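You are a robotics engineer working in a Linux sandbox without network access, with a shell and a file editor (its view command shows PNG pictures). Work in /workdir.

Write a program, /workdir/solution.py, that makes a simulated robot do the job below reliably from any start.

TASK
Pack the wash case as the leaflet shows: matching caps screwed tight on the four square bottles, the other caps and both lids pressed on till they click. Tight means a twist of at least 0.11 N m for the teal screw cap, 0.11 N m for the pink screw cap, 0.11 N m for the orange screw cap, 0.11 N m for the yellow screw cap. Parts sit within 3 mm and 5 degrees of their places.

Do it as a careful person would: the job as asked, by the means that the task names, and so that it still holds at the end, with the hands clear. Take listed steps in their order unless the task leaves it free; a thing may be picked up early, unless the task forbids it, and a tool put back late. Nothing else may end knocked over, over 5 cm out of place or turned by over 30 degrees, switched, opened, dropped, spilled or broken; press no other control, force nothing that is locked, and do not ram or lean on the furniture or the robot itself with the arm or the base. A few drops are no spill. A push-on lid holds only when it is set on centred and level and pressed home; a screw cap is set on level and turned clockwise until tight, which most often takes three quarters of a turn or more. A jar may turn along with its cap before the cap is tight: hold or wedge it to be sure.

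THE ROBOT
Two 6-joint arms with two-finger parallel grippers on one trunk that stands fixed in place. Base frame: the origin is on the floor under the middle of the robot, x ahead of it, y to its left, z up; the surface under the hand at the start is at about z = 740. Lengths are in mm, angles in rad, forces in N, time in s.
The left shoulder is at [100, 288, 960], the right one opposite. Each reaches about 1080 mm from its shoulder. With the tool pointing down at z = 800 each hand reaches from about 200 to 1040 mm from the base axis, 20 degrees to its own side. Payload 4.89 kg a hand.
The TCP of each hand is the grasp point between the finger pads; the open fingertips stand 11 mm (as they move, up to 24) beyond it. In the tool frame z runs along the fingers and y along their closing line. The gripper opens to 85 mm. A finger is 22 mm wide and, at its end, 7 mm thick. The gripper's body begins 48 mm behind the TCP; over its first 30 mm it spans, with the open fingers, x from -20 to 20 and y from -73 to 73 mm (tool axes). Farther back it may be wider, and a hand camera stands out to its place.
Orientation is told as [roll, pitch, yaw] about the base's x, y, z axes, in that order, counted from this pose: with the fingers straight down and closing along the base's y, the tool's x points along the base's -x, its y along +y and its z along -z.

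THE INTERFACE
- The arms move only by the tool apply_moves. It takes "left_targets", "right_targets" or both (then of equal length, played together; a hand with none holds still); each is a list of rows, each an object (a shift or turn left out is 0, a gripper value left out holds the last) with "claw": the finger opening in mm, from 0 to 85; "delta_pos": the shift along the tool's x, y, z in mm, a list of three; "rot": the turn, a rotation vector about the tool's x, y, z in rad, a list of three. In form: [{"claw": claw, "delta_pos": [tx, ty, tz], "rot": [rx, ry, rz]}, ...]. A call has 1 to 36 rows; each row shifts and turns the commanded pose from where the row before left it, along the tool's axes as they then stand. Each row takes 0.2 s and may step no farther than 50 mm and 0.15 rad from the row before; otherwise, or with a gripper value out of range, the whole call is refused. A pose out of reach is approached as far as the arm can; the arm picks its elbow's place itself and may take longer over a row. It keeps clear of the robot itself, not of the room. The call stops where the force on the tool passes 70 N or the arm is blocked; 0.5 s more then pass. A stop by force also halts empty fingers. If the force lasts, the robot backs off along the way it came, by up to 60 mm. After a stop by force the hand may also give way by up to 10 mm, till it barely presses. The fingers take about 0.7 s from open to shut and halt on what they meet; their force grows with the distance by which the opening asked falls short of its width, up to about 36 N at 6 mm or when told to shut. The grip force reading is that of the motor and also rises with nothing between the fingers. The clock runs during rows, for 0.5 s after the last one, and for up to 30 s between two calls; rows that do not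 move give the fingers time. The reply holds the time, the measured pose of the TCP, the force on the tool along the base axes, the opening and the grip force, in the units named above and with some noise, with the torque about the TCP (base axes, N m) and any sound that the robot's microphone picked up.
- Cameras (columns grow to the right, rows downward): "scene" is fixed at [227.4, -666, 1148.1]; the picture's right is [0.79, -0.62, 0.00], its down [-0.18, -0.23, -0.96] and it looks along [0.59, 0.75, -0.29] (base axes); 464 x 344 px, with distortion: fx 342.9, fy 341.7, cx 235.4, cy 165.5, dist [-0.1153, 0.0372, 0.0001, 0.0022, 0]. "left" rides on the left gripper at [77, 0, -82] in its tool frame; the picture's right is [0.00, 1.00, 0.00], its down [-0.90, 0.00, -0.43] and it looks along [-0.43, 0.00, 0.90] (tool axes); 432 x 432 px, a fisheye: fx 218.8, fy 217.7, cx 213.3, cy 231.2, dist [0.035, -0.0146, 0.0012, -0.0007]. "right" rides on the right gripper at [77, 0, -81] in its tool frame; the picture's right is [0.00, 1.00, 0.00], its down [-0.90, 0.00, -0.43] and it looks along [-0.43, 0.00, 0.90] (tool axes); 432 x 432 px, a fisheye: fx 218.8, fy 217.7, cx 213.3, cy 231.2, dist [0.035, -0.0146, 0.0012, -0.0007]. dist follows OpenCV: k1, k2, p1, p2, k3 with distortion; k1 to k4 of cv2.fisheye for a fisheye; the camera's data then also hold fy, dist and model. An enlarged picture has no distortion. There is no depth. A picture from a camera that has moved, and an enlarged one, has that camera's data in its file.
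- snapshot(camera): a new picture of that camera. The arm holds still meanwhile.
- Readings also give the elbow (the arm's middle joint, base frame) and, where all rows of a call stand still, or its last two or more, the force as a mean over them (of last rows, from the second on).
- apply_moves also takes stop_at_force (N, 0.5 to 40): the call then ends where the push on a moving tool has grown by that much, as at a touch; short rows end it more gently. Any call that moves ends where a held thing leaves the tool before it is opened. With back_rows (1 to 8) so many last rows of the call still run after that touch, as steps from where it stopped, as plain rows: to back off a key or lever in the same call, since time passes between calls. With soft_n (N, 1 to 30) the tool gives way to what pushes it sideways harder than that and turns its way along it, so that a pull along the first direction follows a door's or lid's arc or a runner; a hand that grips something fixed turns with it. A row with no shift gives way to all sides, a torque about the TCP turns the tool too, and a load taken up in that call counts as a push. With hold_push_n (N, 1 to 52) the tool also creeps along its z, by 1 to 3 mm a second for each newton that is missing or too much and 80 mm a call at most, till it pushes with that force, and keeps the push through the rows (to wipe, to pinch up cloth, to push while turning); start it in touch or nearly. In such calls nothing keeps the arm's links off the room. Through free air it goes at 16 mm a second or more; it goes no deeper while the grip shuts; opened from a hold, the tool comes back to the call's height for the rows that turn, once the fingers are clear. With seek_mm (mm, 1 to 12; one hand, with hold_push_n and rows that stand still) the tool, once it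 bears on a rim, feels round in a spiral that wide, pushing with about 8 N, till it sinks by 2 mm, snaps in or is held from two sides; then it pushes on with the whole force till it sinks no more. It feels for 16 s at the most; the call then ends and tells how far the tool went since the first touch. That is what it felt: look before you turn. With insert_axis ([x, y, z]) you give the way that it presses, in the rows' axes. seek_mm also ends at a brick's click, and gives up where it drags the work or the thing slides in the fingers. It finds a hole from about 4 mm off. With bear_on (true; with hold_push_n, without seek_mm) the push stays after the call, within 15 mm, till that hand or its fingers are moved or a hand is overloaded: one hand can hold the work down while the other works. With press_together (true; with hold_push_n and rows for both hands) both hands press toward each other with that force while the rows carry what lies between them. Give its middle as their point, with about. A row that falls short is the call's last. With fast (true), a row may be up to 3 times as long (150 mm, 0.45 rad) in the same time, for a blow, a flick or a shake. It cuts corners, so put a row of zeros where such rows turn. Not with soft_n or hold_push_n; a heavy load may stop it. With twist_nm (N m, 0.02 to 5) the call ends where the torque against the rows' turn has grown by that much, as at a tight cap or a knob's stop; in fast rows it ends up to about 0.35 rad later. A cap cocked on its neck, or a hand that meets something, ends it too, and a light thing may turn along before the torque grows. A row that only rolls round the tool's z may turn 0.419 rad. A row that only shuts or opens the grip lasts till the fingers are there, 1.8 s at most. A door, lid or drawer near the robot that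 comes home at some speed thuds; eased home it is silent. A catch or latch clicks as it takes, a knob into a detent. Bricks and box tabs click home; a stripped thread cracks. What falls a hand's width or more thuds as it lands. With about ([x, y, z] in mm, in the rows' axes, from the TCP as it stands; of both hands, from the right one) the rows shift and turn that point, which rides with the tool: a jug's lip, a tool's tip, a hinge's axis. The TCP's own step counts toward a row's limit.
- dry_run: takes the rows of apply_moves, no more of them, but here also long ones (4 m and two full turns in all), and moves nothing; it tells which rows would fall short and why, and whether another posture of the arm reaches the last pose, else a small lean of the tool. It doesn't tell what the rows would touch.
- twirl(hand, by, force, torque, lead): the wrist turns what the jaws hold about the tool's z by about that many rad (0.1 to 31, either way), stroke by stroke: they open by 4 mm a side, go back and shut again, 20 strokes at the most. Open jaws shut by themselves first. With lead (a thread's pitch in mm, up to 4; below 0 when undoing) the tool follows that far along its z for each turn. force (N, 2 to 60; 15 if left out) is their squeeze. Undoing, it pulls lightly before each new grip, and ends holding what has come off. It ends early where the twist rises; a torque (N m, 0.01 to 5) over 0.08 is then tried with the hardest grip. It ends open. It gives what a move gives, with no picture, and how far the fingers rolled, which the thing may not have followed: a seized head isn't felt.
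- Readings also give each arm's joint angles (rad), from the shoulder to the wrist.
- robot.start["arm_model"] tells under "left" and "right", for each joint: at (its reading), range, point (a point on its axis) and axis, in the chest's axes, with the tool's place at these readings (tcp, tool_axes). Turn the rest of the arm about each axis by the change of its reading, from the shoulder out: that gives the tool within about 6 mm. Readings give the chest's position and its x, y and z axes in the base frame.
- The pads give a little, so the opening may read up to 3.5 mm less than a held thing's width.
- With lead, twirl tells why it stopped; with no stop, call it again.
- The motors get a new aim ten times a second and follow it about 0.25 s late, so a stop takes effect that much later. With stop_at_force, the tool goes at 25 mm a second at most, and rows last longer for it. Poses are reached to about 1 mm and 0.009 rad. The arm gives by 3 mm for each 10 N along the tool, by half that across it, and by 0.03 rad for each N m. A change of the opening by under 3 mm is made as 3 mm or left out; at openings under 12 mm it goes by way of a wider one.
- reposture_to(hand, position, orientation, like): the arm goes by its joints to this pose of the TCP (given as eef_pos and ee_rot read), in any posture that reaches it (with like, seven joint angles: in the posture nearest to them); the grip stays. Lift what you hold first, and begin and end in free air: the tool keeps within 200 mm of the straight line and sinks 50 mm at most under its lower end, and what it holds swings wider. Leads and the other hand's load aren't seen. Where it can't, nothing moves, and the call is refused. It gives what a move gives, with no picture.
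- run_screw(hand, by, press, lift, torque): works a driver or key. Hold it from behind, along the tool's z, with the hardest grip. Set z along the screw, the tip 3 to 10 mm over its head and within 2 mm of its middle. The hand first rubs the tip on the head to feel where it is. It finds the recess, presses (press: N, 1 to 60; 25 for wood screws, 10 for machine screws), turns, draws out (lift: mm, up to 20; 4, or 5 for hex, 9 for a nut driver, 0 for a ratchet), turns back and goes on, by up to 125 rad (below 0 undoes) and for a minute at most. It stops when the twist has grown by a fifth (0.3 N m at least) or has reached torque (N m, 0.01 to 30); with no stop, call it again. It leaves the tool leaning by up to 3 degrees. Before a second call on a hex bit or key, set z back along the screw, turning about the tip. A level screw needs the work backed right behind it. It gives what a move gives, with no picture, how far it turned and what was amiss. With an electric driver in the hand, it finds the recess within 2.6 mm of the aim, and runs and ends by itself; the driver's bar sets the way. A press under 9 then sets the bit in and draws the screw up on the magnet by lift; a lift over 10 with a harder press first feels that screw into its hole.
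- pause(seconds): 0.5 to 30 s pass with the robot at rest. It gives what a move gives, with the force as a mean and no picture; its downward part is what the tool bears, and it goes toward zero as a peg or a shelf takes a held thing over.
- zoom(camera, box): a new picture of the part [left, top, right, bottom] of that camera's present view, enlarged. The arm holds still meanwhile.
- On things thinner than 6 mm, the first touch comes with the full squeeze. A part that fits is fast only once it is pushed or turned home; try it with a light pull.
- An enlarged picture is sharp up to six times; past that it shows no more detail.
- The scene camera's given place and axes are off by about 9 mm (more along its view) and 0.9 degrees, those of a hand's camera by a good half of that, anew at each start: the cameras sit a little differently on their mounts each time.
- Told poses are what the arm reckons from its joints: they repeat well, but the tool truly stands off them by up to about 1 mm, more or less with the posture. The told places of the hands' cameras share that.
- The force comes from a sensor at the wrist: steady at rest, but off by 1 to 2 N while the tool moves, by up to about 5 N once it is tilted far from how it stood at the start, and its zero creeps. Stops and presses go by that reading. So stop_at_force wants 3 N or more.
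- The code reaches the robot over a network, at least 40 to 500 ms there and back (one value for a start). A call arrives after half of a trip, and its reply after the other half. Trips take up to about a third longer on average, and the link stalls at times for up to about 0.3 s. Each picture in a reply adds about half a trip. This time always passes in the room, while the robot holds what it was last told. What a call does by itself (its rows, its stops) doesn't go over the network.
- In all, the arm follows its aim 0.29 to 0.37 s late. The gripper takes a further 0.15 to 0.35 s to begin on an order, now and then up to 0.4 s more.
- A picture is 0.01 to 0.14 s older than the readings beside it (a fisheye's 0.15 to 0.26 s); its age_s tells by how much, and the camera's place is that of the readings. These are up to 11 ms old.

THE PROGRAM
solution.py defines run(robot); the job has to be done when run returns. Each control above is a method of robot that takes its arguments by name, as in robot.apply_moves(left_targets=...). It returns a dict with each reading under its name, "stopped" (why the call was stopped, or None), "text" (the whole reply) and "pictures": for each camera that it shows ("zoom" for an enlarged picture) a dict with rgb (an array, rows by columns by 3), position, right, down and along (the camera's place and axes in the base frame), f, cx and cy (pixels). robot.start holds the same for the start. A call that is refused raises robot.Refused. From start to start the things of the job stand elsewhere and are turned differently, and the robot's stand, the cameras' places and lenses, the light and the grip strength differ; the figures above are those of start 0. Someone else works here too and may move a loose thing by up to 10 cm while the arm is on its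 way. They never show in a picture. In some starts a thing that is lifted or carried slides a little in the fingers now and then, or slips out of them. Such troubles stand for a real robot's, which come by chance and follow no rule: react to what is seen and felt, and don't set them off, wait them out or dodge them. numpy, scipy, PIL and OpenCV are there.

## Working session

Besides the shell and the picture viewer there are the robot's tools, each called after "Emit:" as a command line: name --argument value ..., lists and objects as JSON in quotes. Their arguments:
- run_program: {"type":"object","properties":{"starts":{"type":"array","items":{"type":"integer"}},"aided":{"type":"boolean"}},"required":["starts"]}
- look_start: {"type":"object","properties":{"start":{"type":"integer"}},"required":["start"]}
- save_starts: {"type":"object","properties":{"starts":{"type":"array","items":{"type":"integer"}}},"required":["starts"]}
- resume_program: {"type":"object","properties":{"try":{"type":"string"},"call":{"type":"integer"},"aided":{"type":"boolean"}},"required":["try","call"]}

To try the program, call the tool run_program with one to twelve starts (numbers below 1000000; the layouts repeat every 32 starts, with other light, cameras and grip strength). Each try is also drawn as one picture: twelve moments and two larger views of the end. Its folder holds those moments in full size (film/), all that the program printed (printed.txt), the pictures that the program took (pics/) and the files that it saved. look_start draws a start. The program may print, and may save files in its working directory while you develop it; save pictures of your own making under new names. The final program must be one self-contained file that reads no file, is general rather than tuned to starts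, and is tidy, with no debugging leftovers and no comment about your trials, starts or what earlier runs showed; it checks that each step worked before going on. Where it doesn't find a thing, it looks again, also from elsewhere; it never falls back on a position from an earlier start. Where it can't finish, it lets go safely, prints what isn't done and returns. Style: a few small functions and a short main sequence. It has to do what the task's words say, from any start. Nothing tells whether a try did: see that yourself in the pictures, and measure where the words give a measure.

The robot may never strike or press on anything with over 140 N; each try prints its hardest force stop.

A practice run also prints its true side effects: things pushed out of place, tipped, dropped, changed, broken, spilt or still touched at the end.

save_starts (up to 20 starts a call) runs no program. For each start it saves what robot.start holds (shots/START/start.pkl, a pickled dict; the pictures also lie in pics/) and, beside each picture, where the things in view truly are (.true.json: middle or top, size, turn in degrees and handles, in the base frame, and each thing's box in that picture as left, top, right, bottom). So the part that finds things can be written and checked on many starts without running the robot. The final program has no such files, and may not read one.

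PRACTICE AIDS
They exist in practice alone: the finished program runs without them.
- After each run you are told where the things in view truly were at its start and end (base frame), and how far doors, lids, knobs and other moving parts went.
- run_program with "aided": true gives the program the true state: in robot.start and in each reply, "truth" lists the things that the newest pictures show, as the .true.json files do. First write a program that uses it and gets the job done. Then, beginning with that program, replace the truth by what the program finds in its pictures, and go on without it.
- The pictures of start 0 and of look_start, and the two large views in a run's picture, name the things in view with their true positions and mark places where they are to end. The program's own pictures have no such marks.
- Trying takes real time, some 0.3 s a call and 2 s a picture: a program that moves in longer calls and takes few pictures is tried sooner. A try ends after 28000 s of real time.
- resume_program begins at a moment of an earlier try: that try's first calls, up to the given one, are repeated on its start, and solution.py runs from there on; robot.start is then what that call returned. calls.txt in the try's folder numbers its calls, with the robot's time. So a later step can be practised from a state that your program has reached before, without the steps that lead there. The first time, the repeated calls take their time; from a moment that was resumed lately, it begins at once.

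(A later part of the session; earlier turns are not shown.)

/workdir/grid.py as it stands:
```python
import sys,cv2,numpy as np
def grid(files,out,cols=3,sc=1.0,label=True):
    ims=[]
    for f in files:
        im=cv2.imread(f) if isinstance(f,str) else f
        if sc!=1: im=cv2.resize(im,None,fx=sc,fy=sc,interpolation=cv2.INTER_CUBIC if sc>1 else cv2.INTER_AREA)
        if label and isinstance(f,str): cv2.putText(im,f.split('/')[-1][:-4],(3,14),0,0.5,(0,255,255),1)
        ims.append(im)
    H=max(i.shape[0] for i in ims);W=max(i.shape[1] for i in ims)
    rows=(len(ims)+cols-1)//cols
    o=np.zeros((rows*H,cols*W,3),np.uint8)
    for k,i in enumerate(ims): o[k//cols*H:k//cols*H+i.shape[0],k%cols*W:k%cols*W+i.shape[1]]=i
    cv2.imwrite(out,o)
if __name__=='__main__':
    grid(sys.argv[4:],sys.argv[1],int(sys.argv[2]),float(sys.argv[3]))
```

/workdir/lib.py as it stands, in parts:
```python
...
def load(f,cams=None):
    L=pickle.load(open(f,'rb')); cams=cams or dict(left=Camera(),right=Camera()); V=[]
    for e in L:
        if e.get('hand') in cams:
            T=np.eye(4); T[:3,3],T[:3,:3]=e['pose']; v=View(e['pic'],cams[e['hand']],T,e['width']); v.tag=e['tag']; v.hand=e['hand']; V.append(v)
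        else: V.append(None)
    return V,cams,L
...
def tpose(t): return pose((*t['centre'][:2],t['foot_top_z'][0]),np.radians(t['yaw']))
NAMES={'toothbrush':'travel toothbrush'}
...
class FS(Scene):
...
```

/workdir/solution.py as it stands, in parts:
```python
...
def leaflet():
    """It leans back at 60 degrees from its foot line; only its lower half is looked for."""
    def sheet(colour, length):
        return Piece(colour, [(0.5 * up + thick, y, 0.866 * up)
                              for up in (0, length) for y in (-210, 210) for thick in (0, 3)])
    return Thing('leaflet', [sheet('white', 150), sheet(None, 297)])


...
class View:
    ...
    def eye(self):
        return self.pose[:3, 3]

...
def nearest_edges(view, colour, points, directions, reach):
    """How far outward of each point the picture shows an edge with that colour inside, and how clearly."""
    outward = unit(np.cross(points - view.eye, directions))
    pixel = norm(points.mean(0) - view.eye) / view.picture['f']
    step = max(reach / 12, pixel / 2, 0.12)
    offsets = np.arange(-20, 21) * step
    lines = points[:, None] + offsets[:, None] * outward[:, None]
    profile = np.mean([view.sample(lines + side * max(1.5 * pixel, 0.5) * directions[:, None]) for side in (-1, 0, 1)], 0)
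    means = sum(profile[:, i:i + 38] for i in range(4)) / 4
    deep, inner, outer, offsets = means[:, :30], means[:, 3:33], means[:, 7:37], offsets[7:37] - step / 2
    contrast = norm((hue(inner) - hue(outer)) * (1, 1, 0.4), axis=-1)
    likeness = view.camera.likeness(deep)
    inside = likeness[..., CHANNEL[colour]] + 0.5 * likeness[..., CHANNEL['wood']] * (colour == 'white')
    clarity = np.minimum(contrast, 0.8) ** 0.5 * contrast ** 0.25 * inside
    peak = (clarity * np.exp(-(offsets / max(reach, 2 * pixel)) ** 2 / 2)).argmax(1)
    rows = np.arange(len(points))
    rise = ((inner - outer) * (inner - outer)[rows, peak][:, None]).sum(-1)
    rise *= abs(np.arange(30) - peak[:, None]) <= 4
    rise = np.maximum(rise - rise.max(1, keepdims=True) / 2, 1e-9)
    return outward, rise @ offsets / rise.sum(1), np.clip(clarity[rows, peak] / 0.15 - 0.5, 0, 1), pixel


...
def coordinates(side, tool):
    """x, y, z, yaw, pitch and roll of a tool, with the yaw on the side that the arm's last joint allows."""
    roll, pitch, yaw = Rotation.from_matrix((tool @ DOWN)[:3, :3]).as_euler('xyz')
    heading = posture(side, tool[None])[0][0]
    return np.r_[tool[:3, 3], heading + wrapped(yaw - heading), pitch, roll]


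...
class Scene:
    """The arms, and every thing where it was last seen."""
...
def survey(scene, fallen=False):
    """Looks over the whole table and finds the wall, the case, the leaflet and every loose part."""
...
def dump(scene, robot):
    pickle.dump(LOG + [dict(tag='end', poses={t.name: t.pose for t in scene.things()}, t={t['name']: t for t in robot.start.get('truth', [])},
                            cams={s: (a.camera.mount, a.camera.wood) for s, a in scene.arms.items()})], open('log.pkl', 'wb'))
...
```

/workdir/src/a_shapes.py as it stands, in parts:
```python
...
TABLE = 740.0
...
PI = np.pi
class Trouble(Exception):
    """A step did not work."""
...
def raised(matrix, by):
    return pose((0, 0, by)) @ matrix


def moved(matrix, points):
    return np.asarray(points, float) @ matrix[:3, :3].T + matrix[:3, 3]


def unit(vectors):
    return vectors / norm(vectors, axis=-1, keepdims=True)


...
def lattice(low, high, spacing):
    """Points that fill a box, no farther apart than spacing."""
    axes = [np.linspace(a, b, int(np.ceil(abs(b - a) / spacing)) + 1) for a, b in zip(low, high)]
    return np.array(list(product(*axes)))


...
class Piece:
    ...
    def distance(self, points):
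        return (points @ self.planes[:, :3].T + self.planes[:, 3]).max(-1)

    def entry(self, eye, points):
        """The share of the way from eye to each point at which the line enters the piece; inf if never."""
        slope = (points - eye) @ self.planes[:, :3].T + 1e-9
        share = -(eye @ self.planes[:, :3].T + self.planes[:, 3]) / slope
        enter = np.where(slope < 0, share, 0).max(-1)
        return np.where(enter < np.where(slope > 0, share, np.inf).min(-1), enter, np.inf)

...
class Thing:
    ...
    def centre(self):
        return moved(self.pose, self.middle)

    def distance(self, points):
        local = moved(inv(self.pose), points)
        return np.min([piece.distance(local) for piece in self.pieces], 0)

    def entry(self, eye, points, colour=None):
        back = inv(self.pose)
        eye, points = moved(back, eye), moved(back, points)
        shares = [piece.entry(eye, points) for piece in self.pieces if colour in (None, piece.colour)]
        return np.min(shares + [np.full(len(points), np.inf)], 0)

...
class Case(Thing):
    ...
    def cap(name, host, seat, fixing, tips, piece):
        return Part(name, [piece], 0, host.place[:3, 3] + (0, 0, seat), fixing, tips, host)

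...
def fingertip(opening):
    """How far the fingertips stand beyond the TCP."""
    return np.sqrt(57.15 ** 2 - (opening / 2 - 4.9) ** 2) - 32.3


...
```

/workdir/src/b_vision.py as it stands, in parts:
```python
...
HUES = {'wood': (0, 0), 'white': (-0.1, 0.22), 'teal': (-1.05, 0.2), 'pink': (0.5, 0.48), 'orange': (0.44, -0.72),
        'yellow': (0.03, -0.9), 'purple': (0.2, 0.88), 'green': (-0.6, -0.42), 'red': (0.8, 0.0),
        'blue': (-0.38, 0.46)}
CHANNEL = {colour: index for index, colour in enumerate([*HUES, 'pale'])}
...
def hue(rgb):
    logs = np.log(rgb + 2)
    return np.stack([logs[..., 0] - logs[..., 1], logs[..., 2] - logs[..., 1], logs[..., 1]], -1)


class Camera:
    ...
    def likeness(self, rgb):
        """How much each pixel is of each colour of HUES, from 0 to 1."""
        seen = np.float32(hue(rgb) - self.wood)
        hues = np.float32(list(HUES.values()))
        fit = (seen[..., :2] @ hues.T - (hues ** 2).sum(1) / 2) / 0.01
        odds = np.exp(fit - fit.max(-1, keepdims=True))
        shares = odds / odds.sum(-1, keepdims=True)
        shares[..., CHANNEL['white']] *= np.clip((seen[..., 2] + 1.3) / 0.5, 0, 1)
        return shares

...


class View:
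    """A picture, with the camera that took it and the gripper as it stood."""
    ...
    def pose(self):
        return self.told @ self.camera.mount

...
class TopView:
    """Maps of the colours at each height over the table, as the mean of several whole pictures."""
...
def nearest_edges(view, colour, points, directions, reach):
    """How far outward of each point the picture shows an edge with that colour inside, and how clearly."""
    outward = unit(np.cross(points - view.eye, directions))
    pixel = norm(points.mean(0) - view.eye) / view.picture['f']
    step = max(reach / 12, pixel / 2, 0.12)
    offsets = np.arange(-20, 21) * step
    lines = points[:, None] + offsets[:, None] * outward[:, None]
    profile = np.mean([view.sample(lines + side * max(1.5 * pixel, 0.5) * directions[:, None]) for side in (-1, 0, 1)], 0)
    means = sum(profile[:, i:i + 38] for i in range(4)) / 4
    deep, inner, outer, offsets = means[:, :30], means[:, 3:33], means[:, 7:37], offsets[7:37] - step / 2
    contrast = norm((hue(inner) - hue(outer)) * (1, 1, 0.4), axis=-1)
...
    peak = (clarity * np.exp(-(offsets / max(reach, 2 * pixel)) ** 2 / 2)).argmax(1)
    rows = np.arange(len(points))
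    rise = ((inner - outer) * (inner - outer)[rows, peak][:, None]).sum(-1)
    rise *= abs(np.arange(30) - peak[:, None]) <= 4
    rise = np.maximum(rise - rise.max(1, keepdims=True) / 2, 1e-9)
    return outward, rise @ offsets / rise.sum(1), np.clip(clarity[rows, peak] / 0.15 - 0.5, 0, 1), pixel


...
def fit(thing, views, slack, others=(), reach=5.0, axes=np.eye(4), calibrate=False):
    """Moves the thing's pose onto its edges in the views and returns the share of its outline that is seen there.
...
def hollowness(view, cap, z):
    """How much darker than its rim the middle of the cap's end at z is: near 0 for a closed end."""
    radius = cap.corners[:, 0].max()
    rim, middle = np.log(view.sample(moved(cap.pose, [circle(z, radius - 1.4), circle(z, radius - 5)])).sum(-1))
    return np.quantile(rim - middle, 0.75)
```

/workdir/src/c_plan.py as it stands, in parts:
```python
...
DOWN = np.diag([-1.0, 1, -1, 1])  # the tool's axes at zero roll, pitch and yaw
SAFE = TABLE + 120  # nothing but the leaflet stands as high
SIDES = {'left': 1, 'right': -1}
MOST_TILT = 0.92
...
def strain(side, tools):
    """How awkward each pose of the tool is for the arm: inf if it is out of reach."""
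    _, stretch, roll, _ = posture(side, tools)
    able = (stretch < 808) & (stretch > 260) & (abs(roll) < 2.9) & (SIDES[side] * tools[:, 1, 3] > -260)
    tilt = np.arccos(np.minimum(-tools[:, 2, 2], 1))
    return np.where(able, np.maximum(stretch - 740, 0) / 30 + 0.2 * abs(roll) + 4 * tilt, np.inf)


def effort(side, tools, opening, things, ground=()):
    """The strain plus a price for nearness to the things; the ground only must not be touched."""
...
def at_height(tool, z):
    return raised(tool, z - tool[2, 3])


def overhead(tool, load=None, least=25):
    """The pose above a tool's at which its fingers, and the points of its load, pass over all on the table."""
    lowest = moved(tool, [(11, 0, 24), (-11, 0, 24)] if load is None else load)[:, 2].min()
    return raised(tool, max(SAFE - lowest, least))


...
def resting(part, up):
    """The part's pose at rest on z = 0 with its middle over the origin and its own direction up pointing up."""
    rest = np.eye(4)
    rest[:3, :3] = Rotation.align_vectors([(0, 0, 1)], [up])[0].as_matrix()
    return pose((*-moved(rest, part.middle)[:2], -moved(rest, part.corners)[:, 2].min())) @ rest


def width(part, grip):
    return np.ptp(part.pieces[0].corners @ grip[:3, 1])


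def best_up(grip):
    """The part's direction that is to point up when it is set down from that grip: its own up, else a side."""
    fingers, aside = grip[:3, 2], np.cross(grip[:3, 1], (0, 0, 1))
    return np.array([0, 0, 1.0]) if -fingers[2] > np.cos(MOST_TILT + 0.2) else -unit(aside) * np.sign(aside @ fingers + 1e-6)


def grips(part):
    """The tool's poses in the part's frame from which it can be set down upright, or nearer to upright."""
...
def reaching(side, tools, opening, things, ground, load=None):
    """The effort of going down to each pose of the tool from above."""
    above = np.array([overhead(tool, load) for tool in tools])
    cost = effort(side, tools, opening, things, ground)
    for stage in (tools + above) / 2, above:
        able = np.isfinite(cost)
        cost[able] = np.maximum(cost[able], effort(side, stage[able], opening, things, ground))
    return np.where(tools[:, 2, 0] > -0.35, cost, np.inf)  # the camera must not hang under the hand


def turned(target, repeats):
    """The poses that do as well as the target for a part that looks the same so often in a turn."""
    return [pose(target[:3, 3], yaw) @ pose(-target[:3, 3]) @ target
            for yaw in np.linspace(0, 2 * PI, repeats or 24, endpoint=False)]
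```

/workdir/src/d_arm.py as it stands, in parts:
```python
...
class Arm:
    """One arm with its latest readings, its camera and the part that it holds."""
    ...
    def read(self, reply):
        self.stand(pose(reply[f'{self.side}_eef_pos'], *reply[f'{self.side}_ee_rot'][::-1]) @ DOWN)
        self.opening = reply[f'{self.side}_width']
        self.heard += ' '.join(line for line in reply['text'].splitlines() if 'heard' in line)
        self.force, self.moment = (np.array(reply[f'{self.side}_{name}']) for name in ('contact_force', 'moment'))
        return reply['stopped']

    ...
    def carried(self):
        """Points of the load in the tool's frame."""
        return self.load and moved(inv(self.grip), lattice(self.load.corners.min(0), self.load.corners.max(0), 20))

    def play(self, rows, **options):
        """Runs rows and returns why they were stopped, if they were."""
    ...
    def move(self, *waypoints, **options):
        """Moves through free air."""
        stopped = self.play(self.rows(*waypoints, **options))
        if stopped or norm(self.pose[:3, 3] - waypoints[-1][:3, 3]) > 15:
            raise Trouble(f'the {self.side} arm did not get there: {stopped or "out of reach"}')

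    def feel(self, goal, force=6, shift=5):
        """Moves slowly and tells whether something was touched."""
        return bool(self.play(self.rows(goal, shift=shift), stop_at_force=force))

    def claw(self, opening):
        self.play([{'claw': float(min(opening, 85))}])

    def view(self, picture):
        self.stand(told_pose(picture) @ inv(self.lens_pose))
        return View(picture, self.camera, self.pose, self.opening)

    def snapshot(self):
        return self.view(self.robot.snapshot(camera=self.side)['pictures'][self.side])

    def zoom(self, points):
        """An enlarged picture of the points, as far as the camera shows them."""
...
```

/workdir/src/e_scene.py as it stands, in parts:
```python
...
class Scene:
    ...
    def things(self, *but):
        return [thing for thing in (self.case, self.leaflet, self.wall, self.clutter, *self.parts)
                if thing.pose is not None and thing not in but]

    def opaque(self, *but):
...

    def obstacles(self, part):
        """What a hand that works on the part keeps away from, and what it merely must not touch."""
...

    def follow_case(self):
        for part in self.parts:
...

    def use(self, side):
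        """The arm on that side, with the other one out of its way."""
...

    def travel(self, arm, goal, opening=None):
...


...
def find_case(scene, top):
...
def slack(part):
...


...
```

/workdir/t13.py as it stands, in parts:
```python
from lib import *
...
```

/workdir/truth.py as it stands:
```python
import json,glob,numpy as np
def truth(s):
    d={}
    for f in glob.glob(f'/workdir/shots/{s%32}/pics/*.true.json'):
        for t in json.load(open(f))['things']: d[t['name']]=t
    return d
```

View /workdir/v/a.png

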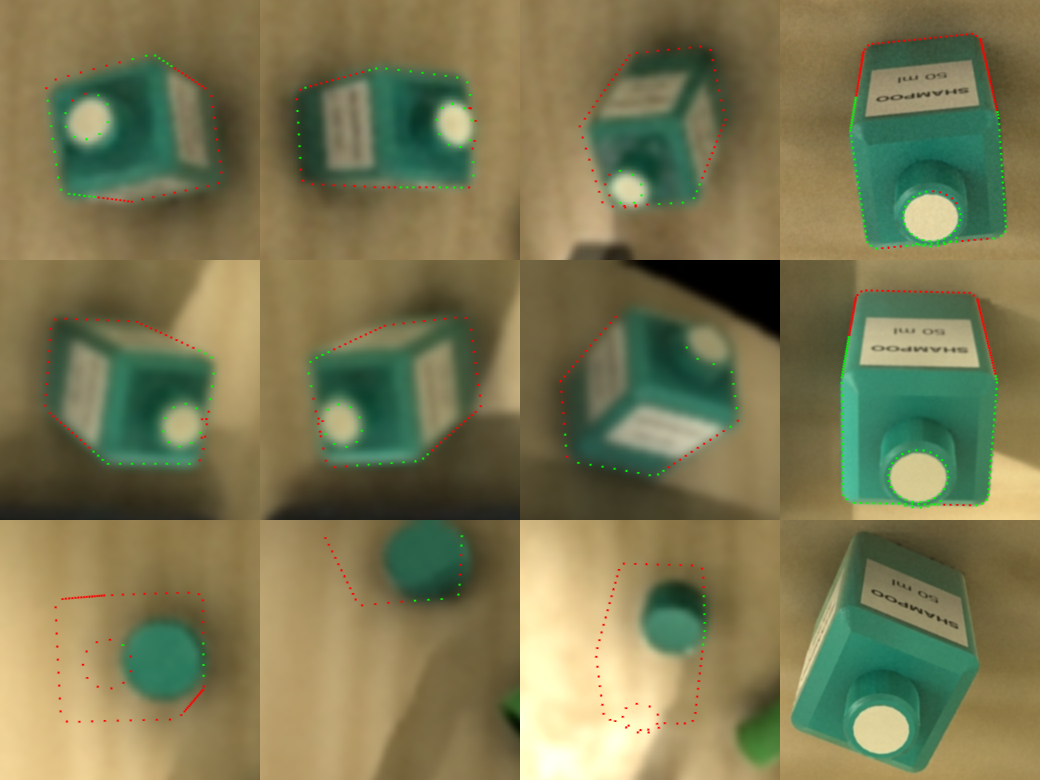

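```bash
cd /workdir && python3 - <<'E'
f='src/b_vision.py'; s=open(f).read()
s=s.replace("TINTS = {'white': 'wood', 'blue': 'white', 'wood': 'white'}  # what light colours may look like in the shade\n","")
a=s.index("    likeness = view.camera.likeness(deep)"); b=s.index("    peak = (clarity")
s=s[:a]+"    clarity = np.minimum(contrast, 0.8) ** 0.5 * contrast ** 0.25 * view.camera.might_be(colour, deep)\n"+s[b:]
s=s.replace('''        return shares


class View:''','''        return shares

    def might_be(self, colour, rgb):
        """The same for one colour, but lenient: in the shade colours fade and take on the table's."""
        if colour in ('white', 'wood'):
            shares = self.likeness(rgb)
            return 0.6 * shares[..., :2].sum(-1) + 0.4 * shares[..., CHANNEL[colour]]
        seen, full = (hue(rgb) - self.wood)[..., :2], np.array(HUES[colour])
        strength, agreement = seen @ full / (full @ full), unit(seen + 1e-9) @ unit(full)
        return np.clip(5 * strength - 1.5, 0, 1) * np.clip(10 * agreement - 8, 0, 1)


class View:''')
open(f,'w').write(s)
E
python3 t13.py; python3 t4.py 2>&1 | grep -v "   tube" | cut -c1-330
```

```text
2 shampoo bottle 0.38 0.51
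   close 0.7672706076138198
2 shower gel bottle 0.42 0.2
10 shampoo bottle 0.39 0.5
   close 0.7561702461191536
10 shower gel bottle 0.48 0.6
61 shampoo bottle 0.43 0.14
   close 0.0
61 shower gel bottle 0.46 0.56
2 6.6s [('lotion bottle', 2.6), ('yellow screw cap', 2.8), ('cream pot', 3.3)] {'clear lid': [1.74, 1.13], 'shampoo bottle': [0.89, 0.5], 'shower gel bottle': [1.01, 0.62], 'white pot lid': [2.17], 'cream pot': [1.29, 0.43]}
9 6.6s [('shampoo bottle', 2.8), ('lotion bottle', 2.5), ('purple spray cap', 2.5)] {'clear lid': [1.66, 1.02], 'shampoo bottle': [1.0, 0.52], 'conditioner bottle': [0.99, 0.52], 'white pot lid': [2.12], 'cream pot': [1.18]}
10 6.7s [] {'clear lid': [1.78, 1.07], 'shampoo bottle': [0.89, 0.52], 'conditioner bottle': [1.06, 0.59], 'shower gel bottle': [1.08, 0.59], 'white pot lid': [2.31], 'cream pot': [1.12]}
36 6.6s [('pink screw cap', 2.5)] {'clear lid': [1.75, 1.14], 'shower gel bottle': [1.09, 0.5], 'lotion bottle': [1.03, 0.54], 'white pot lid': [2.23], 'cream pot': [1.57]}
45 6.8s [] {'clear lid': [1.4, 0.77], 'shower gel bottle': [1.03, 0.55], 'lotion bottle': [1.03, 0.51], 'white pot lid': [2.23, 1.1], 'cream pot': [1.82]}
61 6.4s [('toothbrush', 2.6)] {'clear lid': [1.77, 1.2], 'shampoo bottle': [0.96, 0.57], 'shower gel bottle': [1.02, 0.46], 'white pot lid': [2.2], 'cream pot': [1.43]}
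26 6.6s [] {'clear lid': [1.82, 1.12], 'shampoo bottle': [1.04, 0.49], 'shower gel bottle': [1.02, 0.57], 'white pot lid': [2.3], 'cream pot': [0.7]}
[(0, 0.59, 1.26), (48, 0.6, 0.07), (48, 0.55, 0.1)]
teal screw cap [0.03, 0.02, 0.03, 0.04, 0.02]
white pot lid [-0.04, 0.02, 0.02, 0.02]
purple spray cap [0.03, 0.02]
```

```bash
cd /workdir && cat > src/f_looks.py <<'E'


# ---------------------------------------------------------------- close looks

SEEN = 0.3  # the share of its outline that a thing must show


def look_at(scene, arm, part, reach):
    """Places a loose part exactly by a close picture."""
    before = part.pose
    view = arm.zoom(moved(part.pose, part.corners if part.radius < 100 else part.pieces[0].corners))
    if fit(part, [view], slack(part), scene.opaque(part), reach) < SEEN:
        part.pose = before
        part.doubted.append(part.centre)
        raise Trouble('it is not where it was seen')
    return view


def viewpoint(scene, ends):
    """(side, tool, index): the pose from which a camera best faces one of the (point, outward direction) ends."""
    best, sight = (-np.inf,), np.array([-0.62, 0, 0.79])
    for (index, (point, outward)), (side, arm) in product(enumerate(ends), scene.arms.items()):
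        tools = np.array([pose(yaw=yaw, pitch=pitch) @ DOWN
                          for yaw in np.arange(24) * PI / 12 for pitch in (-0.3, 0, 0.3, 0.6)])
        rays, eyes = tools[:, :3, :3] @ sight, tools[:, :3, :3] @ arm.lens_pose[:3, 3]
        eyes_up = SAFE + 30 + eyes[:, 2] - point[2]
        tools[:, :3, 3] = point + rays * (eyes_up / rays[:, 2])[:, None] - eyes
        merit = -rays @ outward - 0.03 * effort(side, tools, 85, scene.things())
        for thing in scene.opaque():
            merit -= np.isfinite(thing.entry(point + 3 * outward, point - 200 * rays))
        best = max(best, (merit.max(), side, tools[merit.argmax()], index), key=lambda choice: choice[0])
    if not np.isfinite(best[0]):
        raise Trouble('it cannot be seen from near')
    return best[1:]


def find_open_end(scene, cap):
    """Looks into one end of a cap and turns its model over if the open end is the other one."""
    axis = cap.pose[:3, 2]
    side, tool, top = viewpoint(scene, [(cap.pose[:3, 3], -axis), (cap.pose[:3, 3] + cap.height * axis, axis)])
    arm = scene.use(side)
    scene.travel(arm, tool, 85)
    view = look_at(scene, arm, cap, 6)
    if (hollowness(view, cap, top * cap.height) > 0.25) == top:
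        cap.pose = cap.pose @ pose((0, 0, cap.height), roll=PI)
    cap.facing_known = True


def look_in_hand(scene, arm, also=()):
    """Measures how the load has slid in the fingers; the picture takes in the further points too."""
    part = arm.load
    view = arm.zoom(np.vstack([moved(part.pose, part.pieces[0].corners), *also]))
    turn = 0.02 if part.repeats else 0.001
    if fit(part, [view], (0.4, 0.2, 3, 0.003, 0.04, turn), scene.opaque(part), 6, arm.pose) < SEEN / 2:
        raise Trouble('it is not to be seen in the fingers')
    arm.grip = inv(part.pose) @ arm.pose
    return view


def look_at_case(scene, arm, view):
    """Places the case exactly by a picture and tells whether it is where it was."""
    case, before = scene.case, scene.case.pose
    there = fit(case, [view], (2, 2, 0.1, 0.001, 0.001, 0.015), scene.opaque(case), 4) > SEEN
    case.pose = case.pose if there else before
    scene.follow_case()
    return there


def search_case(scene, arm):
    """Finds the case again from around its last place."""
    spot = np.minimum(scene.case.centre[:2], (800, np.inf))
    views = []
    for yaw in -PI / 2, 0, PI / 2:
        scene.travel(arm, at_height(pose((*spot, 0), yaw) @ DOWN, 980))
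        views.append(arm.snapshot())
    find_case(scene, TopView(views))


def sits_home(scene, arm, part, leeway=2.5):
    """Whether a close picture shows the part in its place in the case."""
    home = scene.case.pose @ part.place
    view = arm.zoom(moved(home, part.corners if part.radius < 100 else part.pieces[0].corners))
    part.pose = home
    turn = 0.03 if part.repeats else 0.001
    seen = fit(part, [view], (0.5, 0.5, 4, 0.02, 0.02, turn), scene.opaque(part), 4)
    return seen > SEEN and norm(part.centre - moved(home, part.middle)) < leeway
E
cat > src/g_work.py <<'E'


# ---------------------------------------------------------------- choosing what to do

def homes(scene, part, grip):
    """The poses in the case that the part can be given from that grip; caps need a hand that stands square."""
    lean = np.arccos(min(-grip[2, 2], 1))
    most = MOST_TILT if part.fixing == 'pocket' else 0.04 if part.fixing == 'screw' else 0.2
    centred = part.fixing != 'screw' or norm(grip[:2, 3]) < 1
    return turned(scene.case.pose @ part.place, part.repeats) if lean < most and centred else []


def free_spots(scene, part):
    """Clear places on the table, near the part, that an arm reaches which also reaches the part's place."""
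    spots = lattice((450, -250, TABLE), (870, 470, TABLE), 30)
    home = overhead(scene.case.pose @ part.place @ DOWN)
    cost = np.full(len(spots), np.inf)
    for side in SIDES:
        if np.isfinite(strain(side, np.array(turned(home, 0)))).any():
            cost = np.minimum(cost, strain(side, np.array([at_height(pose(spot) @ DOWN, 900) for spot in spots])))
    gaps = np.min([thing.distance(spots + (0, 0, 10)) for thing in scene.things(part)], 0) - part.radius
    cost += np.maximum(70 - gaps, 0) / 10 + norm(spots - part.centre, axis=1) / 200 + np.where(gaps > 15, 0, np.inf)
    return spots[np.argsort(cost)[:min(np.isfinite(cost).sum(), 8)]]


def rests_on_table(spots, part, grip):
    return [target for spot in spots for target in turned(pose(spot) @ resting(part, best_up(grip)), 12)]


def best_target(scene, side, part, grip, targets):
    """(effort, target) for the easiest of the part's target poses."""
    if not targets:
        return np.inf, None
    costs = reaching(side, np.array(targets) @ grip, width(part, grip) + 8, *scene.obstacles(part),
                     moved(inv(grip), part.corners))
    return costs.min(), targets[costs.argmin()]


def pick_options(scene, part):
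    """(effort, side, grip) for each way to take the part, the easiest first."""
    choices, options = list(grips(part)), []
    for side, across in product(SIDES, {round(width(part, grip)) for grip in choices}):
        chosen = [grip for grip in choices if round(width(part, grip)) == across]
        costs = reaching(side, part.pose @ np.array(chosen), across + 9, *scene.obstacles(part))
        options += [(cost, side, grip) for cost, grip in zip(costs, chosen) if np.isfinite(cost)]
    return sorted(options, key=lambda option: option[0])


def choose_grip(scene, part):
    """(side, grip) for the easiest way to the part's place, or else to a spot where it can be taken anew."""
    options, spots = pick_options(scene, part), free_spots(scene, part)
    for targets in (lambda grip: homes(scene, part, grip)), (lambda grip: rests_on_table(spots, part, grip)):
        best, tried = (np.inf,), set()
        for cost, side, grip in options:
            kind = side, round(width(part, grip)), *np.round(best_up(grip) @ grip[:3, :3], 1)
            if cost < best[0] and kind not in tried:
                tried.add(kind)
                total = cost + best_target(scene, side, part, grip, targets(grip))[0]
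                best = min(best, (total, side, grip), key=lambda choice: choice[0])
        if np.isfinite(best[0]):
            return best[1:]
    raise Trouble('no hand can get at it')


# ---------------------------------------------------------------- handling

def pick(scene, arm, part, grip):
    """Takes the part, looking at it on the way down, and lifts it."""
    across = width(part, grip)
    scene.travel(arm, overhead(part.pose @ grip), 85)
    look_at(scene, arm, part, 6)
    arm.claw(across + 9)
    over = moved(part.pose, part.corners)[:, 2].max() + fingertip(across) + 8 - (part.pose @ grip)[2, 3]
    arm.lower(raised(part.pose @ grip, over))
    look_at(scene, arm, part, 3)
    arm.lower(raised(part.pose @ grip, over / 2))
    arm.lower(part.pose @ grip)
    arm.claw(0)
    if not -4.5 < arm.opening - across < 2:
        raise Trouble('the fingers did not close on it')
    look_at(scene, arm, part, 3)
    arm.load, arm.grip = part, inv(part.pose) @ arm.pose
    arm.move(raised(arm.pose, 10), overhead(arm.pose, arm.carried()))


def release(arm):
    """Opens the fingers a little and draws the hand straight up."""
    part, arm.load = arm.load, None
    arm.claw(arm.opening + 8 if part is None else width(part, arm.grip) + 8)
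    arm.move(overhead(arm.pose))


def set_aside(scene, arm):
    """Sets the load down on a clear spot of the table."""
    part = arm.load
    cost, target = best_target(scene, arm.side, part, arm.grip, rests_on_table(free_spots(scene, part), part, arm.grip))
    if not np.isfinite(cost):
        raise Trouble('there is no room to set it down')
    scene.travel(arm, overhead(target @ arm.grip, arm.carried()))
    look_in_hand(scene, arm)
    arm.lower(raised(target @ arm.grip, 10))
    arm.feel(raised(target @ arm.grip, -4), 3, 1.5)
    release(arm)
    part.pose = pose((*part.centre[:2], 0)) @ pose((*-moved(target, part.middle)[:2], 0)) @ target


def bring_over(scene, arm):
    """Carries the load over its place and returns the pose that it is to get in the case, or None."""
    part = arm.load
    for _ in range(3):
        cost, target = best_target(scene, arm.side, part, arm.grip, homes(scene, part, arm.grip))
        if not np.isfinite(cost):
            return None
        place = inv(scene.case.pose) @ target
        scene.travel(arm, overhead(target @ arm.grip, arm.carried()))
        view = look_in_hand(scene, arm, [moved(scene.case.pose, scene.case.corners)])
        if not look_at_case(scene, arm, view):
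            search_case(scene, arm)
        elif homes(scene, part, arm.grip):
            return place
    raise Trouble('the case does not stay in its place')


def insert(scene, arm, place):
    """Lowers the load into its pocket or onto its neck till it bears."""
    part, depth = arm.load, DEPTH(arm.load)
    for attempt in range(3):
        arm.lower(raised(scene.case.pose @ place @ arm.grip, depth + 22))
        around = moved(scene.case.pose @ place, lattice((-45, -45, depth), (45, 45, depth), 90))
        if not look_at_case(scene, arm, look_in_hand(scene, arm, [around])):
            raise Trouble('the case has moved')
        goal = scene.case.pose @ place @ arm.grip
        arm.lower(raised(goal, depth + 12))
        arm.lower(raised(goal, depth + 4))
        arm.feel(raised(goal, -3), 6, 2.5)
        if attempt and arm.pose[2, 3] - goal[2, 3] > part.bears:
            arm.play([{}] * 4, hold_push_n=8, seek_mm=3, insert_axis=(-arm.pose[2, :3]).tolist())
            arm.feel(at_height(arm.pose, goal[2, 3] - 3), 6, 2.5)
        if arm.pose[2, 3] - goal[2, 3] < part.bears:
            return
        arm.move(raised(arm.pose, 8))
    raise Trouble('it does not go in')
E
```

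```text
(no output)
```

```bash
cd /workdir && python3 - <<'E'
f='src/g_work.py'; s=open(f).read()
s=s.replace("    part, depth = arm.load, DEPTH(arm.load)\n","""    part, bears = arm.load, BEARS[arm.load.fixing]
    below = [thing for thing in scene.parts if thing.packed] if part is scene.parts[-1] else [part.host or scene.case]
    depth = max(thing.pose[2, 3] + thing.height for thing in below) - TABLE - place[2, 3]
""").replace("part.bears","bears")
s=s.replace("""# ---------------------------------------------------------------- handling
""","""# ---------------------------------------------------------------- handling

BEARS = {'pocket': 8, 'screw': 14, 'snap': 6}  # how far over its place a part that has gone in may come to bear
TIGHT = 0.16  # N m; 0.11 is asked for

""")
s+='''

def roll(arm, by, step, **options):
    return arm.play([{'rot': [0, 0, float(np.sign(by) * step)]}] * int(abs(by) / step) + [{}] * 3, **options)


def screw(arm, cap):
    """Runs the cap down its thread, and then turns it till the wrist reads the twist that it needs."""
    for _ in range(3):
        if arm.read(arm.robot.twirl(hand=arm.side, by=12, force=25, torque=TIGHT, lead=4)):
            break
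    for _ in range(4):
        arm.claw(width(cap, arm.grip) + 8)
        roll(arm, -0.4, 0.1)
        slack_moment = arm.moment[2]
        arm.claw(0)
        for _ in range(2):
            roll(arm, 0.16, 0.005, twist_nm=TIGHT)
            if arm.moment[2] - slack_moment > TIGHT:
                return
    raise Trouble('it does not get tight')


def press(arm):
    """Pushes harder and harder till the click is heard."""
    for force in 12, 20, 30, 40, 50:
        if not clicked(arm):
            arm.play([{}] * 8, hold_push_n=force)
    if not clicked(arm):
        raise Trouble('it does not click')


def clicked(arm):
    return 'snap' in arm.heard or 'click' in arm.heard


def pack(scene, part):
    """Brings the part home, by way of the table if it has to be turned or passed to the other hand."""
    for _ in range(4):
        if part.pose is None:
            raise Trouble('it is not to be seen')
        if not part.facing_known:
            find_open_end(scene, part)
        side, grip = choose_grip(scene, part)
        arm = scene.use(side)
        pick(scene, arm, part, grip)
        place = bring_over(scene, arm)
        if place is not None:
            break
        set_aside(scene, arm)
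    else:
        raise Trouble('no grip on it will do')
    arm.heard = ''
    insert(scene, arm, place)
    arm.load = None
    if part.fixing == 'screw':
        screw(arm, part)
    if part.fixing == 'snap':
        press(arm)
    arm.claw(width(part, arm.grip) + 8)
    arm.move(overhead(arm.pose))
    if not sits_home(scene, arm, part):
        raise Trouble('it does not sit in its place')
    part.packed = True
    scene.follow_case()


def let_go(scene):
    """Sets down what a hand holds and draws both hands up."""
    for arm in scene.arms.values():
        if arm.load:
            arm.move(overhead(arm.pose, arm.carried(), 0))
            set_aside(scene, arm)
        elif arm.pose[2, 3] < SAFE + 20:
            release(arm)


# ---------------------------------------------------------------- the job

def run(robot):
    scene, troubles = Scene(robot), 0
    while troubles < 10 and not all(part.packed for part in scene.parts):
        part = next(part for part in scene.parts if not part.packed)
        try:
            let_go(scene)
            survey(scene, fallen=troubles > 0)
            for part in scene.parts[scene.parts.index(part):]:
                pack(scene, part)
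        except Trouble as trouble:
            troubles += 1
            print(f'{part.name}: {trouble}')
    let_go(scene)
    for arm in scene.arms.values():
        scene.travel(arm, arm.rest, 85)
    left = [part.name for part in scene.parts if not part.packed]
    print('Not done: ' + ', '.join(left) if left else 'The wash case is packed.')
'''
open(f,'w').write(s)
f='src/d_arm.py'; s=open(f).read()
s=s.replace('''    def claw(self, opening):''','''    def lower(self, goal):
        if self.feel(goal, shift=10):
            raise Trouble('something is in the way')

    def claw(self, opening):''')
open(f,'w').write(s)
E
cat > src/y_debug.py <<'E'


# ================================================================ DEBUG (not in the final program)
import pickle, time, traceback, sys
np.set_printoptions(suppress=True, precision=2, linewidth=200)
LOG, T0, TAG, SC = [], time.time(), ['start'], []
OUT = open('log.txt', 'w')
def say(*a):
    print('%4.0f' % (time.time() - T0), *a, file=OUT, flush=True)
_view = Arm.view
def _logged_view(self, picture):
    view = _view(self, picture)
    LOG.append(dict(tag=TAG[0], hand=self.side, pic=picture, pose=(self.pose[:3, 3], self.pose[:3, :3]), width=self.opening,
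                    mount=self.camera.mount.copy(), wood=self.camera.wood.copy(), grip=self.grip, load=self.load and self.load.name,
                    things={t.name: t.pose for t in SC[0].things()}, fits=[]))
    view.entry, view.n = LOG[-1], len(LOG) - 1
    return view
Arm.view = _logged_view
_init = Scene.__init__
def _logged_init(self, robot):
    _init(self, robot); SC.append(self)
Scene.__init__ = _logged_init
_fit = fit
def fit(thing, views, slack, others=(), reach=5.0, axes=np.eye(4), calibrate=False):
    before = thing.pose; c = thing.centre
    q = _fit(thing, views, slack, others, reach, axes, calibrate)
    who = sys._getframe(1).f_code.co_name
    if who != 'sightings':
        turn = Rotation.from_matrix(thing.pose[:3, :3] @ before[:3, :3].T).as_rotvec()
        say('   FIT', who, thing.name, '#%d' % views[-1].n, 'q=%.2f' % q, 'd', (thing.centre - c) @ axes[:3, :3], 'deg', np.degrees(turn @ axes[:3, :3]), 'at', thing.centre.round(1))
        views[-1].entry['fits'].append((who, thing.name, before, thing.pose, q))
    return q
_hollowness = hollowness
def hollowness(view, cap, z):
    h = _hollowness(view, cap, z); say('   hollow', z, round(float(h), 2)); return h
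_read = Arm.read
def _logged_read(self, reply):
    stopped = _read(self, reply)
    who = [f.name for f in traceback.extract_stack()[:-1] if f.name not in ('play', '<module>', '_run', 'run', 'wrapper', 'pack')][-2:]
    extra = [l for l in reply['text'].splitlines() if l and not l.startswith(('left_', 'right_', 'time_s', 'chest'))]
    self.n = getattr(SC[0], 'n', 0) if SC else 0
    if stopped or 'heard' in reply['text'] or 'short' in reply['text'] or set(who) & {'screw', 'press', 'insert'} or who == ['pick', 'claw']:
        say('  ', '>'.join(who), 't=%.1f' % reply['time_s'], self.side[0], self.pose[:3, 3], 'w', self.opening, 'F', self.force, 'Mz', self.moment[2], '|', ' '.join(extra)[:300])
    return stopped
Arm.read = _logged_read
def _traced(name):
    f = globals()[name]
    def wrapper(*a, **k):
        part = [x for x in a if isinstance(x, Part)]
        if name in ('pack', 'survey'):
            TAG[0] = part[0].name if part else name
        say('==' if name in ('pack', 'survey') else ' -', name, *[p.name for p in part])
        try:
            r = f(*a, **k)
        except Trouble as e:
            if name in ('pack', 'survey', 'let_go'): say('!! TROUBLE', TAG[0], e)
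            raise
        if name == 'choose_grip': say('   grip', r[0], r[1][:3, 3], 'fingers', r[1][:3, 2], 'yaw', coordinates(r[0], part[0].pose @ r[1])[3:])
        if name == 'survey': say('   found', [(p.name, None if p.pose is None else p.centre.round().astype(int).tolist()) for p in SC[0].parts if not p.packed], 'case', SC[0].case.centre)
        return r
    globals()[name] = wrapper
for _n in 'pack survey let_go choose_grip set_aside search_case find_open_end'.split():
    _traced(_n)
_run = run
def run(robot):
    try:
        _run(robot)
    except Exception:
        traceback.print_exc(); say('!! CRASH', traceback.format_exc())
    scene = SC[0]
    pickle.dump(LOG + [dict(tag='end', poses={t.name: t.pose for t in scene.things()}, t={t['name']: t for t in robot.start.get('truth', [])},
                            cams={s: (a.camera.mount, a.camera.wood) for s, a in scene.arms.items()})], open('log.pkl', 'wb'))
    say('END')
E
cat > build.sh <<'E'
#!/bin/sh
# ./build.sh -> dev build with logging; ./build.sh final -> plain program
cd /workdir
if [ "$1" = final ]; then cat src/[a-g]_*.py > solution.py; else cat src/[a-g]_*.py src/y_debug.py $1 > solution.py; fi
python3 -m py_compile solution.py
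E
chmod +x build.sh; ./build.sh
cat > t14.py <<'E'
# planner check on all layouts, from the truth
from lib import *
import sys
bad=0
for s in range(int(sys.argv[1]),int(sys.argv[2])):
    tr=truth(s); sc=FS(); sc.case.pose=tpose(tr['wash case']); sc.wall.pose[1,3]=max(576,max(t['centre'][1] for t in tr.values())+60); sc.leaflet.pose=pose((max(880,max(t['centre'][0] for t in tr.values())+30),100,TABLE))
    for p in sc.parts:
        n=NAMES.get(p.name,p.name)
        if n in tr: p.pose=tpose(tr[n])
    t0=time.time(); out=[]
    for p in sc.parts:
        if p.pose is None:
            sp=free_spots(sc,(setattr(p,'pose',pose((700,200 if p.hollow else -280,TABLE))),p)[1])
            p.pose=pose(sp[0],s)@resting(p,(1,0,0)) if p.hollow else pose((650,-290,TABLE),PI/2)
        txt=''
        try:
            for k in range(4):
                side,grip=choose_grip(sc,p); c,t=best_target(sc,side,p,grip,homes(sc,p,grip)); txt+='%s%d'%(side[0],round(np.degrees(np.arccos(min(1,-grip[2,2])))))
                if np.isfinite(c): txt+='/%.0f'%c; break
                c,p.pose=best_target(sc,side,p,grip,rests_on_table(free_spots(sc,p),p,grip)); txt+='>'
            else: txt+='LOOP'
        except Trouble as e: txt+='FAIL'
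        out.append(txt); p.packed=True; sc.follow_case()
    print(s,'%.0fs'%(time.time()-t0),' '.join(out),flush=True)
E
(python3 t14.py 0 16 > /tmp/a.txt 2>&1 &  python3 t14.py 16 32 > /tmp/b.txt 2>&1; wait); cat /tmp/a.txt /tmp/b.txt
```

```text
0 5s l0/0 l15/1 l0/1 l0/2 l0/0 l0/0 l0/0 l15>l0/2 l0/0 l0/4 l30/3 l15/1 l0/1 FAIL r15>r0/2 l15>l0/0 r0/2
1 5s l15/1 l0/0 l0/0 l0/0 r0/1 r0/0 r0/0 r0/0 l0/0 l30/3 l0/1 l15/5 l0/1 FAIL l15>l0/2 r15>r0/2 r0/0
2 3s l0/0 l0/1 r0/0 l15/2 l0/0 l0/0 l0/1 FAIL l15/1 l0/4 l0/1 r0/0 l15/3 FAIL r15>r0/2 l0/0 r0/1
3 5s r0/0 l0/0 l0/0 l0/0 l0/0 l30>l15>l0/0 r0/0 l0/0 l0/0 l15/3 l0/1 r0/1 l0/1 FAIL r15>r0/2 l0/0 r0/0
4 5s l0/0 l0/0 l0/0 r0/0 l0/0 r0/0 r15>r0/0 l0/1 l0/0 l0/4 l0/1 l0/2 l15/5 FAIL l0/2 l15>l0/0 r0/1
5 5s l15/1 l15/1 l0/2 l30/4 l15>l0/0 l0/0 l0/1 l0/2 l0/0 l30/3 l0/1 l0/1 l0/1 FAIL r15>r0/2 l0/0 r0/1
6 4s l0/0 l15/1 l0/0 r0/0 l0/0 l0/0 l0/0 r0/0 l0/0 l0/4 l0/1 l0/0 l0/1 FAIL l0/2 r0/0 r0/1
7 5s l15/1 l0/0 l0/0 l15/1 l0/0 l0/0 r0/0 r0/0 l0/0 l0/4 l0/1 l15/1 r0/1 FAIL r0/2 r0/0 r0/1
8 5s l0/0 l0/0 l15/1 l0/2 l0/0 l0/0 l0/0 l15>l0/1 l15/1 l15/3 l0/1 l0/0 l15/3 FAIL r15>r0/4 l0/0 r0>l0/1
9 4s l0/0 l0/0 l15/1 l0/0 l0/0 l0/0 r0/0 r0/0 l0/0 l0/4 l0/1 l0/0 l0/1 FAIL l0/2 l0/0 r0/1
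10 4s l0/0 l0/0 l0/0 l15/1 r0/0 r0/0 r0/0 l0/0 l0/0 r0/4 l0/1 l0/0 l0/1 FAIL l0/2 r0/0 r0/1
11 6s l45/3 l0/0 l0/0 l0/0 r15>r0/0 l15>l15>l15>l15>LOOP r0/0 l0/0 l0/0 l0/4 l15/2 l0/1 l0/1 FAIL l0/2 l0/0 r0/1
12 4s l15/1 l30/2 l0/0 l0/0 r15>r0/0 l15>l0/0 l0/0 l0/0 l0/0 l15/3 l15/2 l0/0 r0/1 FAIL l0/2 l0/0 r0/1
13 5s l30/2 l0/0 l30/3 l0/0 l0/0 l0/0 l0/0 l0/0 l15/1 l0/4 l0/1 l45/4 l0/1 FAIL r15>r0/2 l0/0 r0/1
14 5s l0/0 l0/0 l0/0 l0/0 r0/0 l0/0 l0/0 l0/0 l0/0 l0/4 l0/1 l0/0 l0/1 FAIL l0/2 r0/0 r0/1
15 5s l0/0 l15/1 r0/0 r0/0 r0/0 l0/0 l0/0 r15>r0/0 l0/0 l0/4 l15/2 l0/0 l15/3 FAIL l15>l0/2 r0/0 r0/1
16 5s l15/1 l0/0 l0/0 l15/1 l0/0 l15>l0/0 r15>r0/0 r0/0 l0/0 l0/4 r0/1 l15/1 l0/1 FAIL l0/2 r0/0 r0/1
17 4s l0/0 l15/1 l0/0 l0/0 l0/0 l0/0 r0/0 r0/0 l0/0 l0/4 l0/1 r0/0 l0/1 FAIL l0/2 l0/0 r0/1
18 6s l0/0 l0/0 l0/1 l0/2 r0>l0/0 l15>l0/0 r15>r0/1 r15>r0/0 l0/0 l30/3 l15/2 l0/0 l0/1 FAIL l0/2 r15>r0/2 r0/1
19 5s l0/0 l0/0 l15/1 l0/0 r0/0 l15>l0/0 r0/0 l0/0 l0/0 l0/4 l0/1 l0/0 l0/1 FAIL l0/2 r0/0 r0/1
20 5s l0/0 l0/0 l0/0 l0/0 r0/0 l45>l30>l30>l30>LOOP r0/0 l0/0 l15/1 l15/3 l0/1 l0/0 l0/1 FAIL l0/2 r0/0 r0/1
21 5s l0/0 r0/0 l0/0 l0/0 l0/0 l30>l15>l0/0 r0/0 l0/0 l0/0 l0/4 l15/3 l0/0 r0/1 FAIL r0/2 l0/2 r0/1
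22 5s l15/1 l0/0 l30/2 l15/1 l0/0 l15>l0/0 r0/0 l0/0 l15/1 l0/4 l0/2 l30/6 l0/1 FAIL l15>l0/3 r15>r0/0 r0/1
23 5s l0/0 l0/0 l0/0 l0/0 r0>l0/0 l0/0 l0/0 l0/0 l30/2 l15/3 l0/1 l30/3 l0/1 FAIL l0/2 l0/0 r0/1
24 4s l0/0 l0/0 r0/0 l0/0 l0/0 l0/0 r0/0 l0/0 l0/0 l30/4 l0/1 r0/0 l0/1 FAIL r0/2 r0/0 r0/1
25 5s l0/0 l0/1 r0/0 l15/2 l15>l0/0 l15>l0/0 r0/0 l0/2 l0/0 l15/3 l15/2 l0/1 l0/1 FAIL r15>r0/2 r0/1 r0/1
26 6s l0/0 l0/0 l0/0 r0/0 l0/0 l0/0 l0/0 l15>l15>l15>l15>LOOP l0/0 r0/4 l0/1 l15/1 l15/2 FAIL l0/2 r0/0 r0/1
27 5s l0/0 l0/1 r0/1 l15/3 l0/0 l0/1 r0/1 l15>r0/0 l0/0 l0/4 l15/2 l30>l30/3 l0/2 FAIL r15>r0/2 r15>r0/1 r0/1
28 4s l0/0 l15/1 l30/4 r0/0 l0/0 l0/0 l0/0 r15>r0/0 l15/1 l0/4 l30/3 l0/0 l0/1 FAIL l0/2 r0/1 r0/1
29 5s l0/0 l15/1 l0/0 l0/0 r0/0 l0/0 r0/0 l0/0 l0/0 l0/4 l30/3 l0/0 l0/1 FAIL r0/2 r0/0 r0/0
30 5s l0/0 l0/0 l0/1 l45/6 l15>l0/0 l0/0 r15>r0/1 l0/1 l0/0 l30/3 l0/1 l15/1 l0/1 FAIL l0/2 l15>l0/0 r0/1
31 3s l0/0 l15/1 l0/0 l30/3 l0/0 l0/0 l0/0 l0/0 l0/0 l0/4 l0/1 l30/3 l0/1 FAIL l0/2 r0/0 r0/1
```

```bash
cd /workdir && python3 - <<'E'
f='src/c_plan.py'; s=open(f).read()
s=s.replace("""    return np.where(tools[:, 2, 0] > -0.35, cost, np.inf)  # the camera must not hang under the hand
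""","""    camera = (tools @ (81, 0, -99, 1))[:, 2] - TABLE
    return np.where(camera > 36, cost + 3 * np.maximum(-tools[:, 2, 0], 0), np.inf)  # the camera is best on top
""")
open(f,'w').write(s)
f='src/g_work.py'; s=open(f).read()
a=s.index("def free_spots("); b=s.index("def rests_on_table(")
s=s[:a]+'''def free_spots(scene, part):
    """Clear places on the table, near the part, from which an upright hand can take it home."""
    grip = pose((0, 0, part.tips + fingertip(30))) @ DOWN
    sides = [side for side in SIDES if best_target(scene, side, part, grip, homes(scene, part, grip))[0] < 12] or SIDES
    spots = lattice((420, -250, TABLE), (870, 470, TABLE), 30)
    gaps = np.min([thing.distance(spots + (0, 0, 10)) for thing in scene.things(part)], 0) - part.radius
    costs = np.min([strain(side, np.array([pose(spot + (0, 0, 160)) @ DOWN for spot in spots])) for side in sides], 0)
    costs += np.maximum(70 - gaps, 0) / 10 + norm(spots - part.centre, axis=1) / 200
    good = (spots[index] for index in np.argsort(costs) if np.isfinite(costs[index]) and gaps[index] > 15
            and any(best_target(scene, side, part, grip, turned(pose(spots[index]), 8))[0] < 4 for side in sides))
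    return [spot for _, spot in zip(range(10), good)]


'''+s[b:]
s=s.replace("""    options, spots = pick_options(scene, part), free_spots(scene, part)
    for targets in (lambda grip: homes(scene, part, grip)), (lambda grip: rests_on_table(spots, part, grip)):
        best, tried = (np.inf,), set()
""","""    options = pick_options(scene, part)
    for direct in True, False:
        best, tried, spots = (np.inf,), set(), [] if direct else free_spots(scene, part)
""").replace("""                total = cost + best_target(scene, side, part, grip, targets(grip))[0]
""","""                targets = homes(scene, part, grip) if direct else rests_on_table(spots, part, grip)
                total = cost + best_target(scene, side, part, grip, targets)[0]
""")
open(f,'w').write(s)
E
(python3 t14.py 0 16 > /tmp/a.txt 2>&1 &  python3 t14.py 16 32 > /tmp/b.txt 2>&1; wait); cat /tmp/a.txt /tmp/b.txt | python3 -c "
import sys
for l in sys.stdin:
    w=l.split(); print(w[:2],[(i,x) for i,x in enumerate(w[2:]) if i==13 or 'FAIL' in x or 'LOOP' in x or x.count('>')>1])"
```

```text
['0', '7s'] [(13, 'l45>l0/0')]
['1', '8s'] [(13, 'l45>l0/0')]
['2', '4s'] [(7, 'FAIL'), (13, 'FAIL')]
['3', '7s'] [(13, 'l45>l0/0')]
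['4', '7s'] [(13, 'FAIL')]
['5', '5s'] [(13, 'FAIL')]
['6', '5s'] [(13, 'l45>l0/0')]
['7', '6s'] [(13, 'l45>l0/0')]
['8', '8s'] [(13, 'l45>l0/0')]
['9', '5s'] [(13, 'l45>l0/0')]
['10', '6s'] [(13, 'l45>l0/0')]
['11', '8s'] [(13, 'l45>l0/0')]
['12', '6s'] [(13, 'l45>l0/0')]
['13', '6s'] [(13, 'l45>l0/0')]
['14', '5s'] [(13, 'l45>l0/0')]
['15', '7s'] [(13, 'l45>l0/0')]
['16', '7s'] [(13, 'l45>l0/0')]
['17', '6s'] [(13, 'l45>l0/0')]
['18', '8s'] [(13, 'FAIL')]
['19', '7s'] [(13, 'l45>l0/0')]
['20', '5s'] [(13, 'FAIL')]
['21', '6s'] [(13, 'l45>l0/0')]
['22', '7s'] [(13, 'l45>l0/0')]
['23', '5s'] [(13, 'FAIL')]
['24', '4s'] [(13, 'FAIL')]
['25', '8s'] [(13, 'l45>l0/0')]
['26', '7s'] [(13, 'l45>l0/0')]
['27', '9s'] [(13, 'l45>l0/0')]
['28', '5s'] [(13, 'l45>l0/0')]
['29', '6s'] [(13, 'l45>l0/0')]
['30', '8s'] [(13, 'FAIL')]
['31', '5s'] [(13, 'l45>l0/0')]
```

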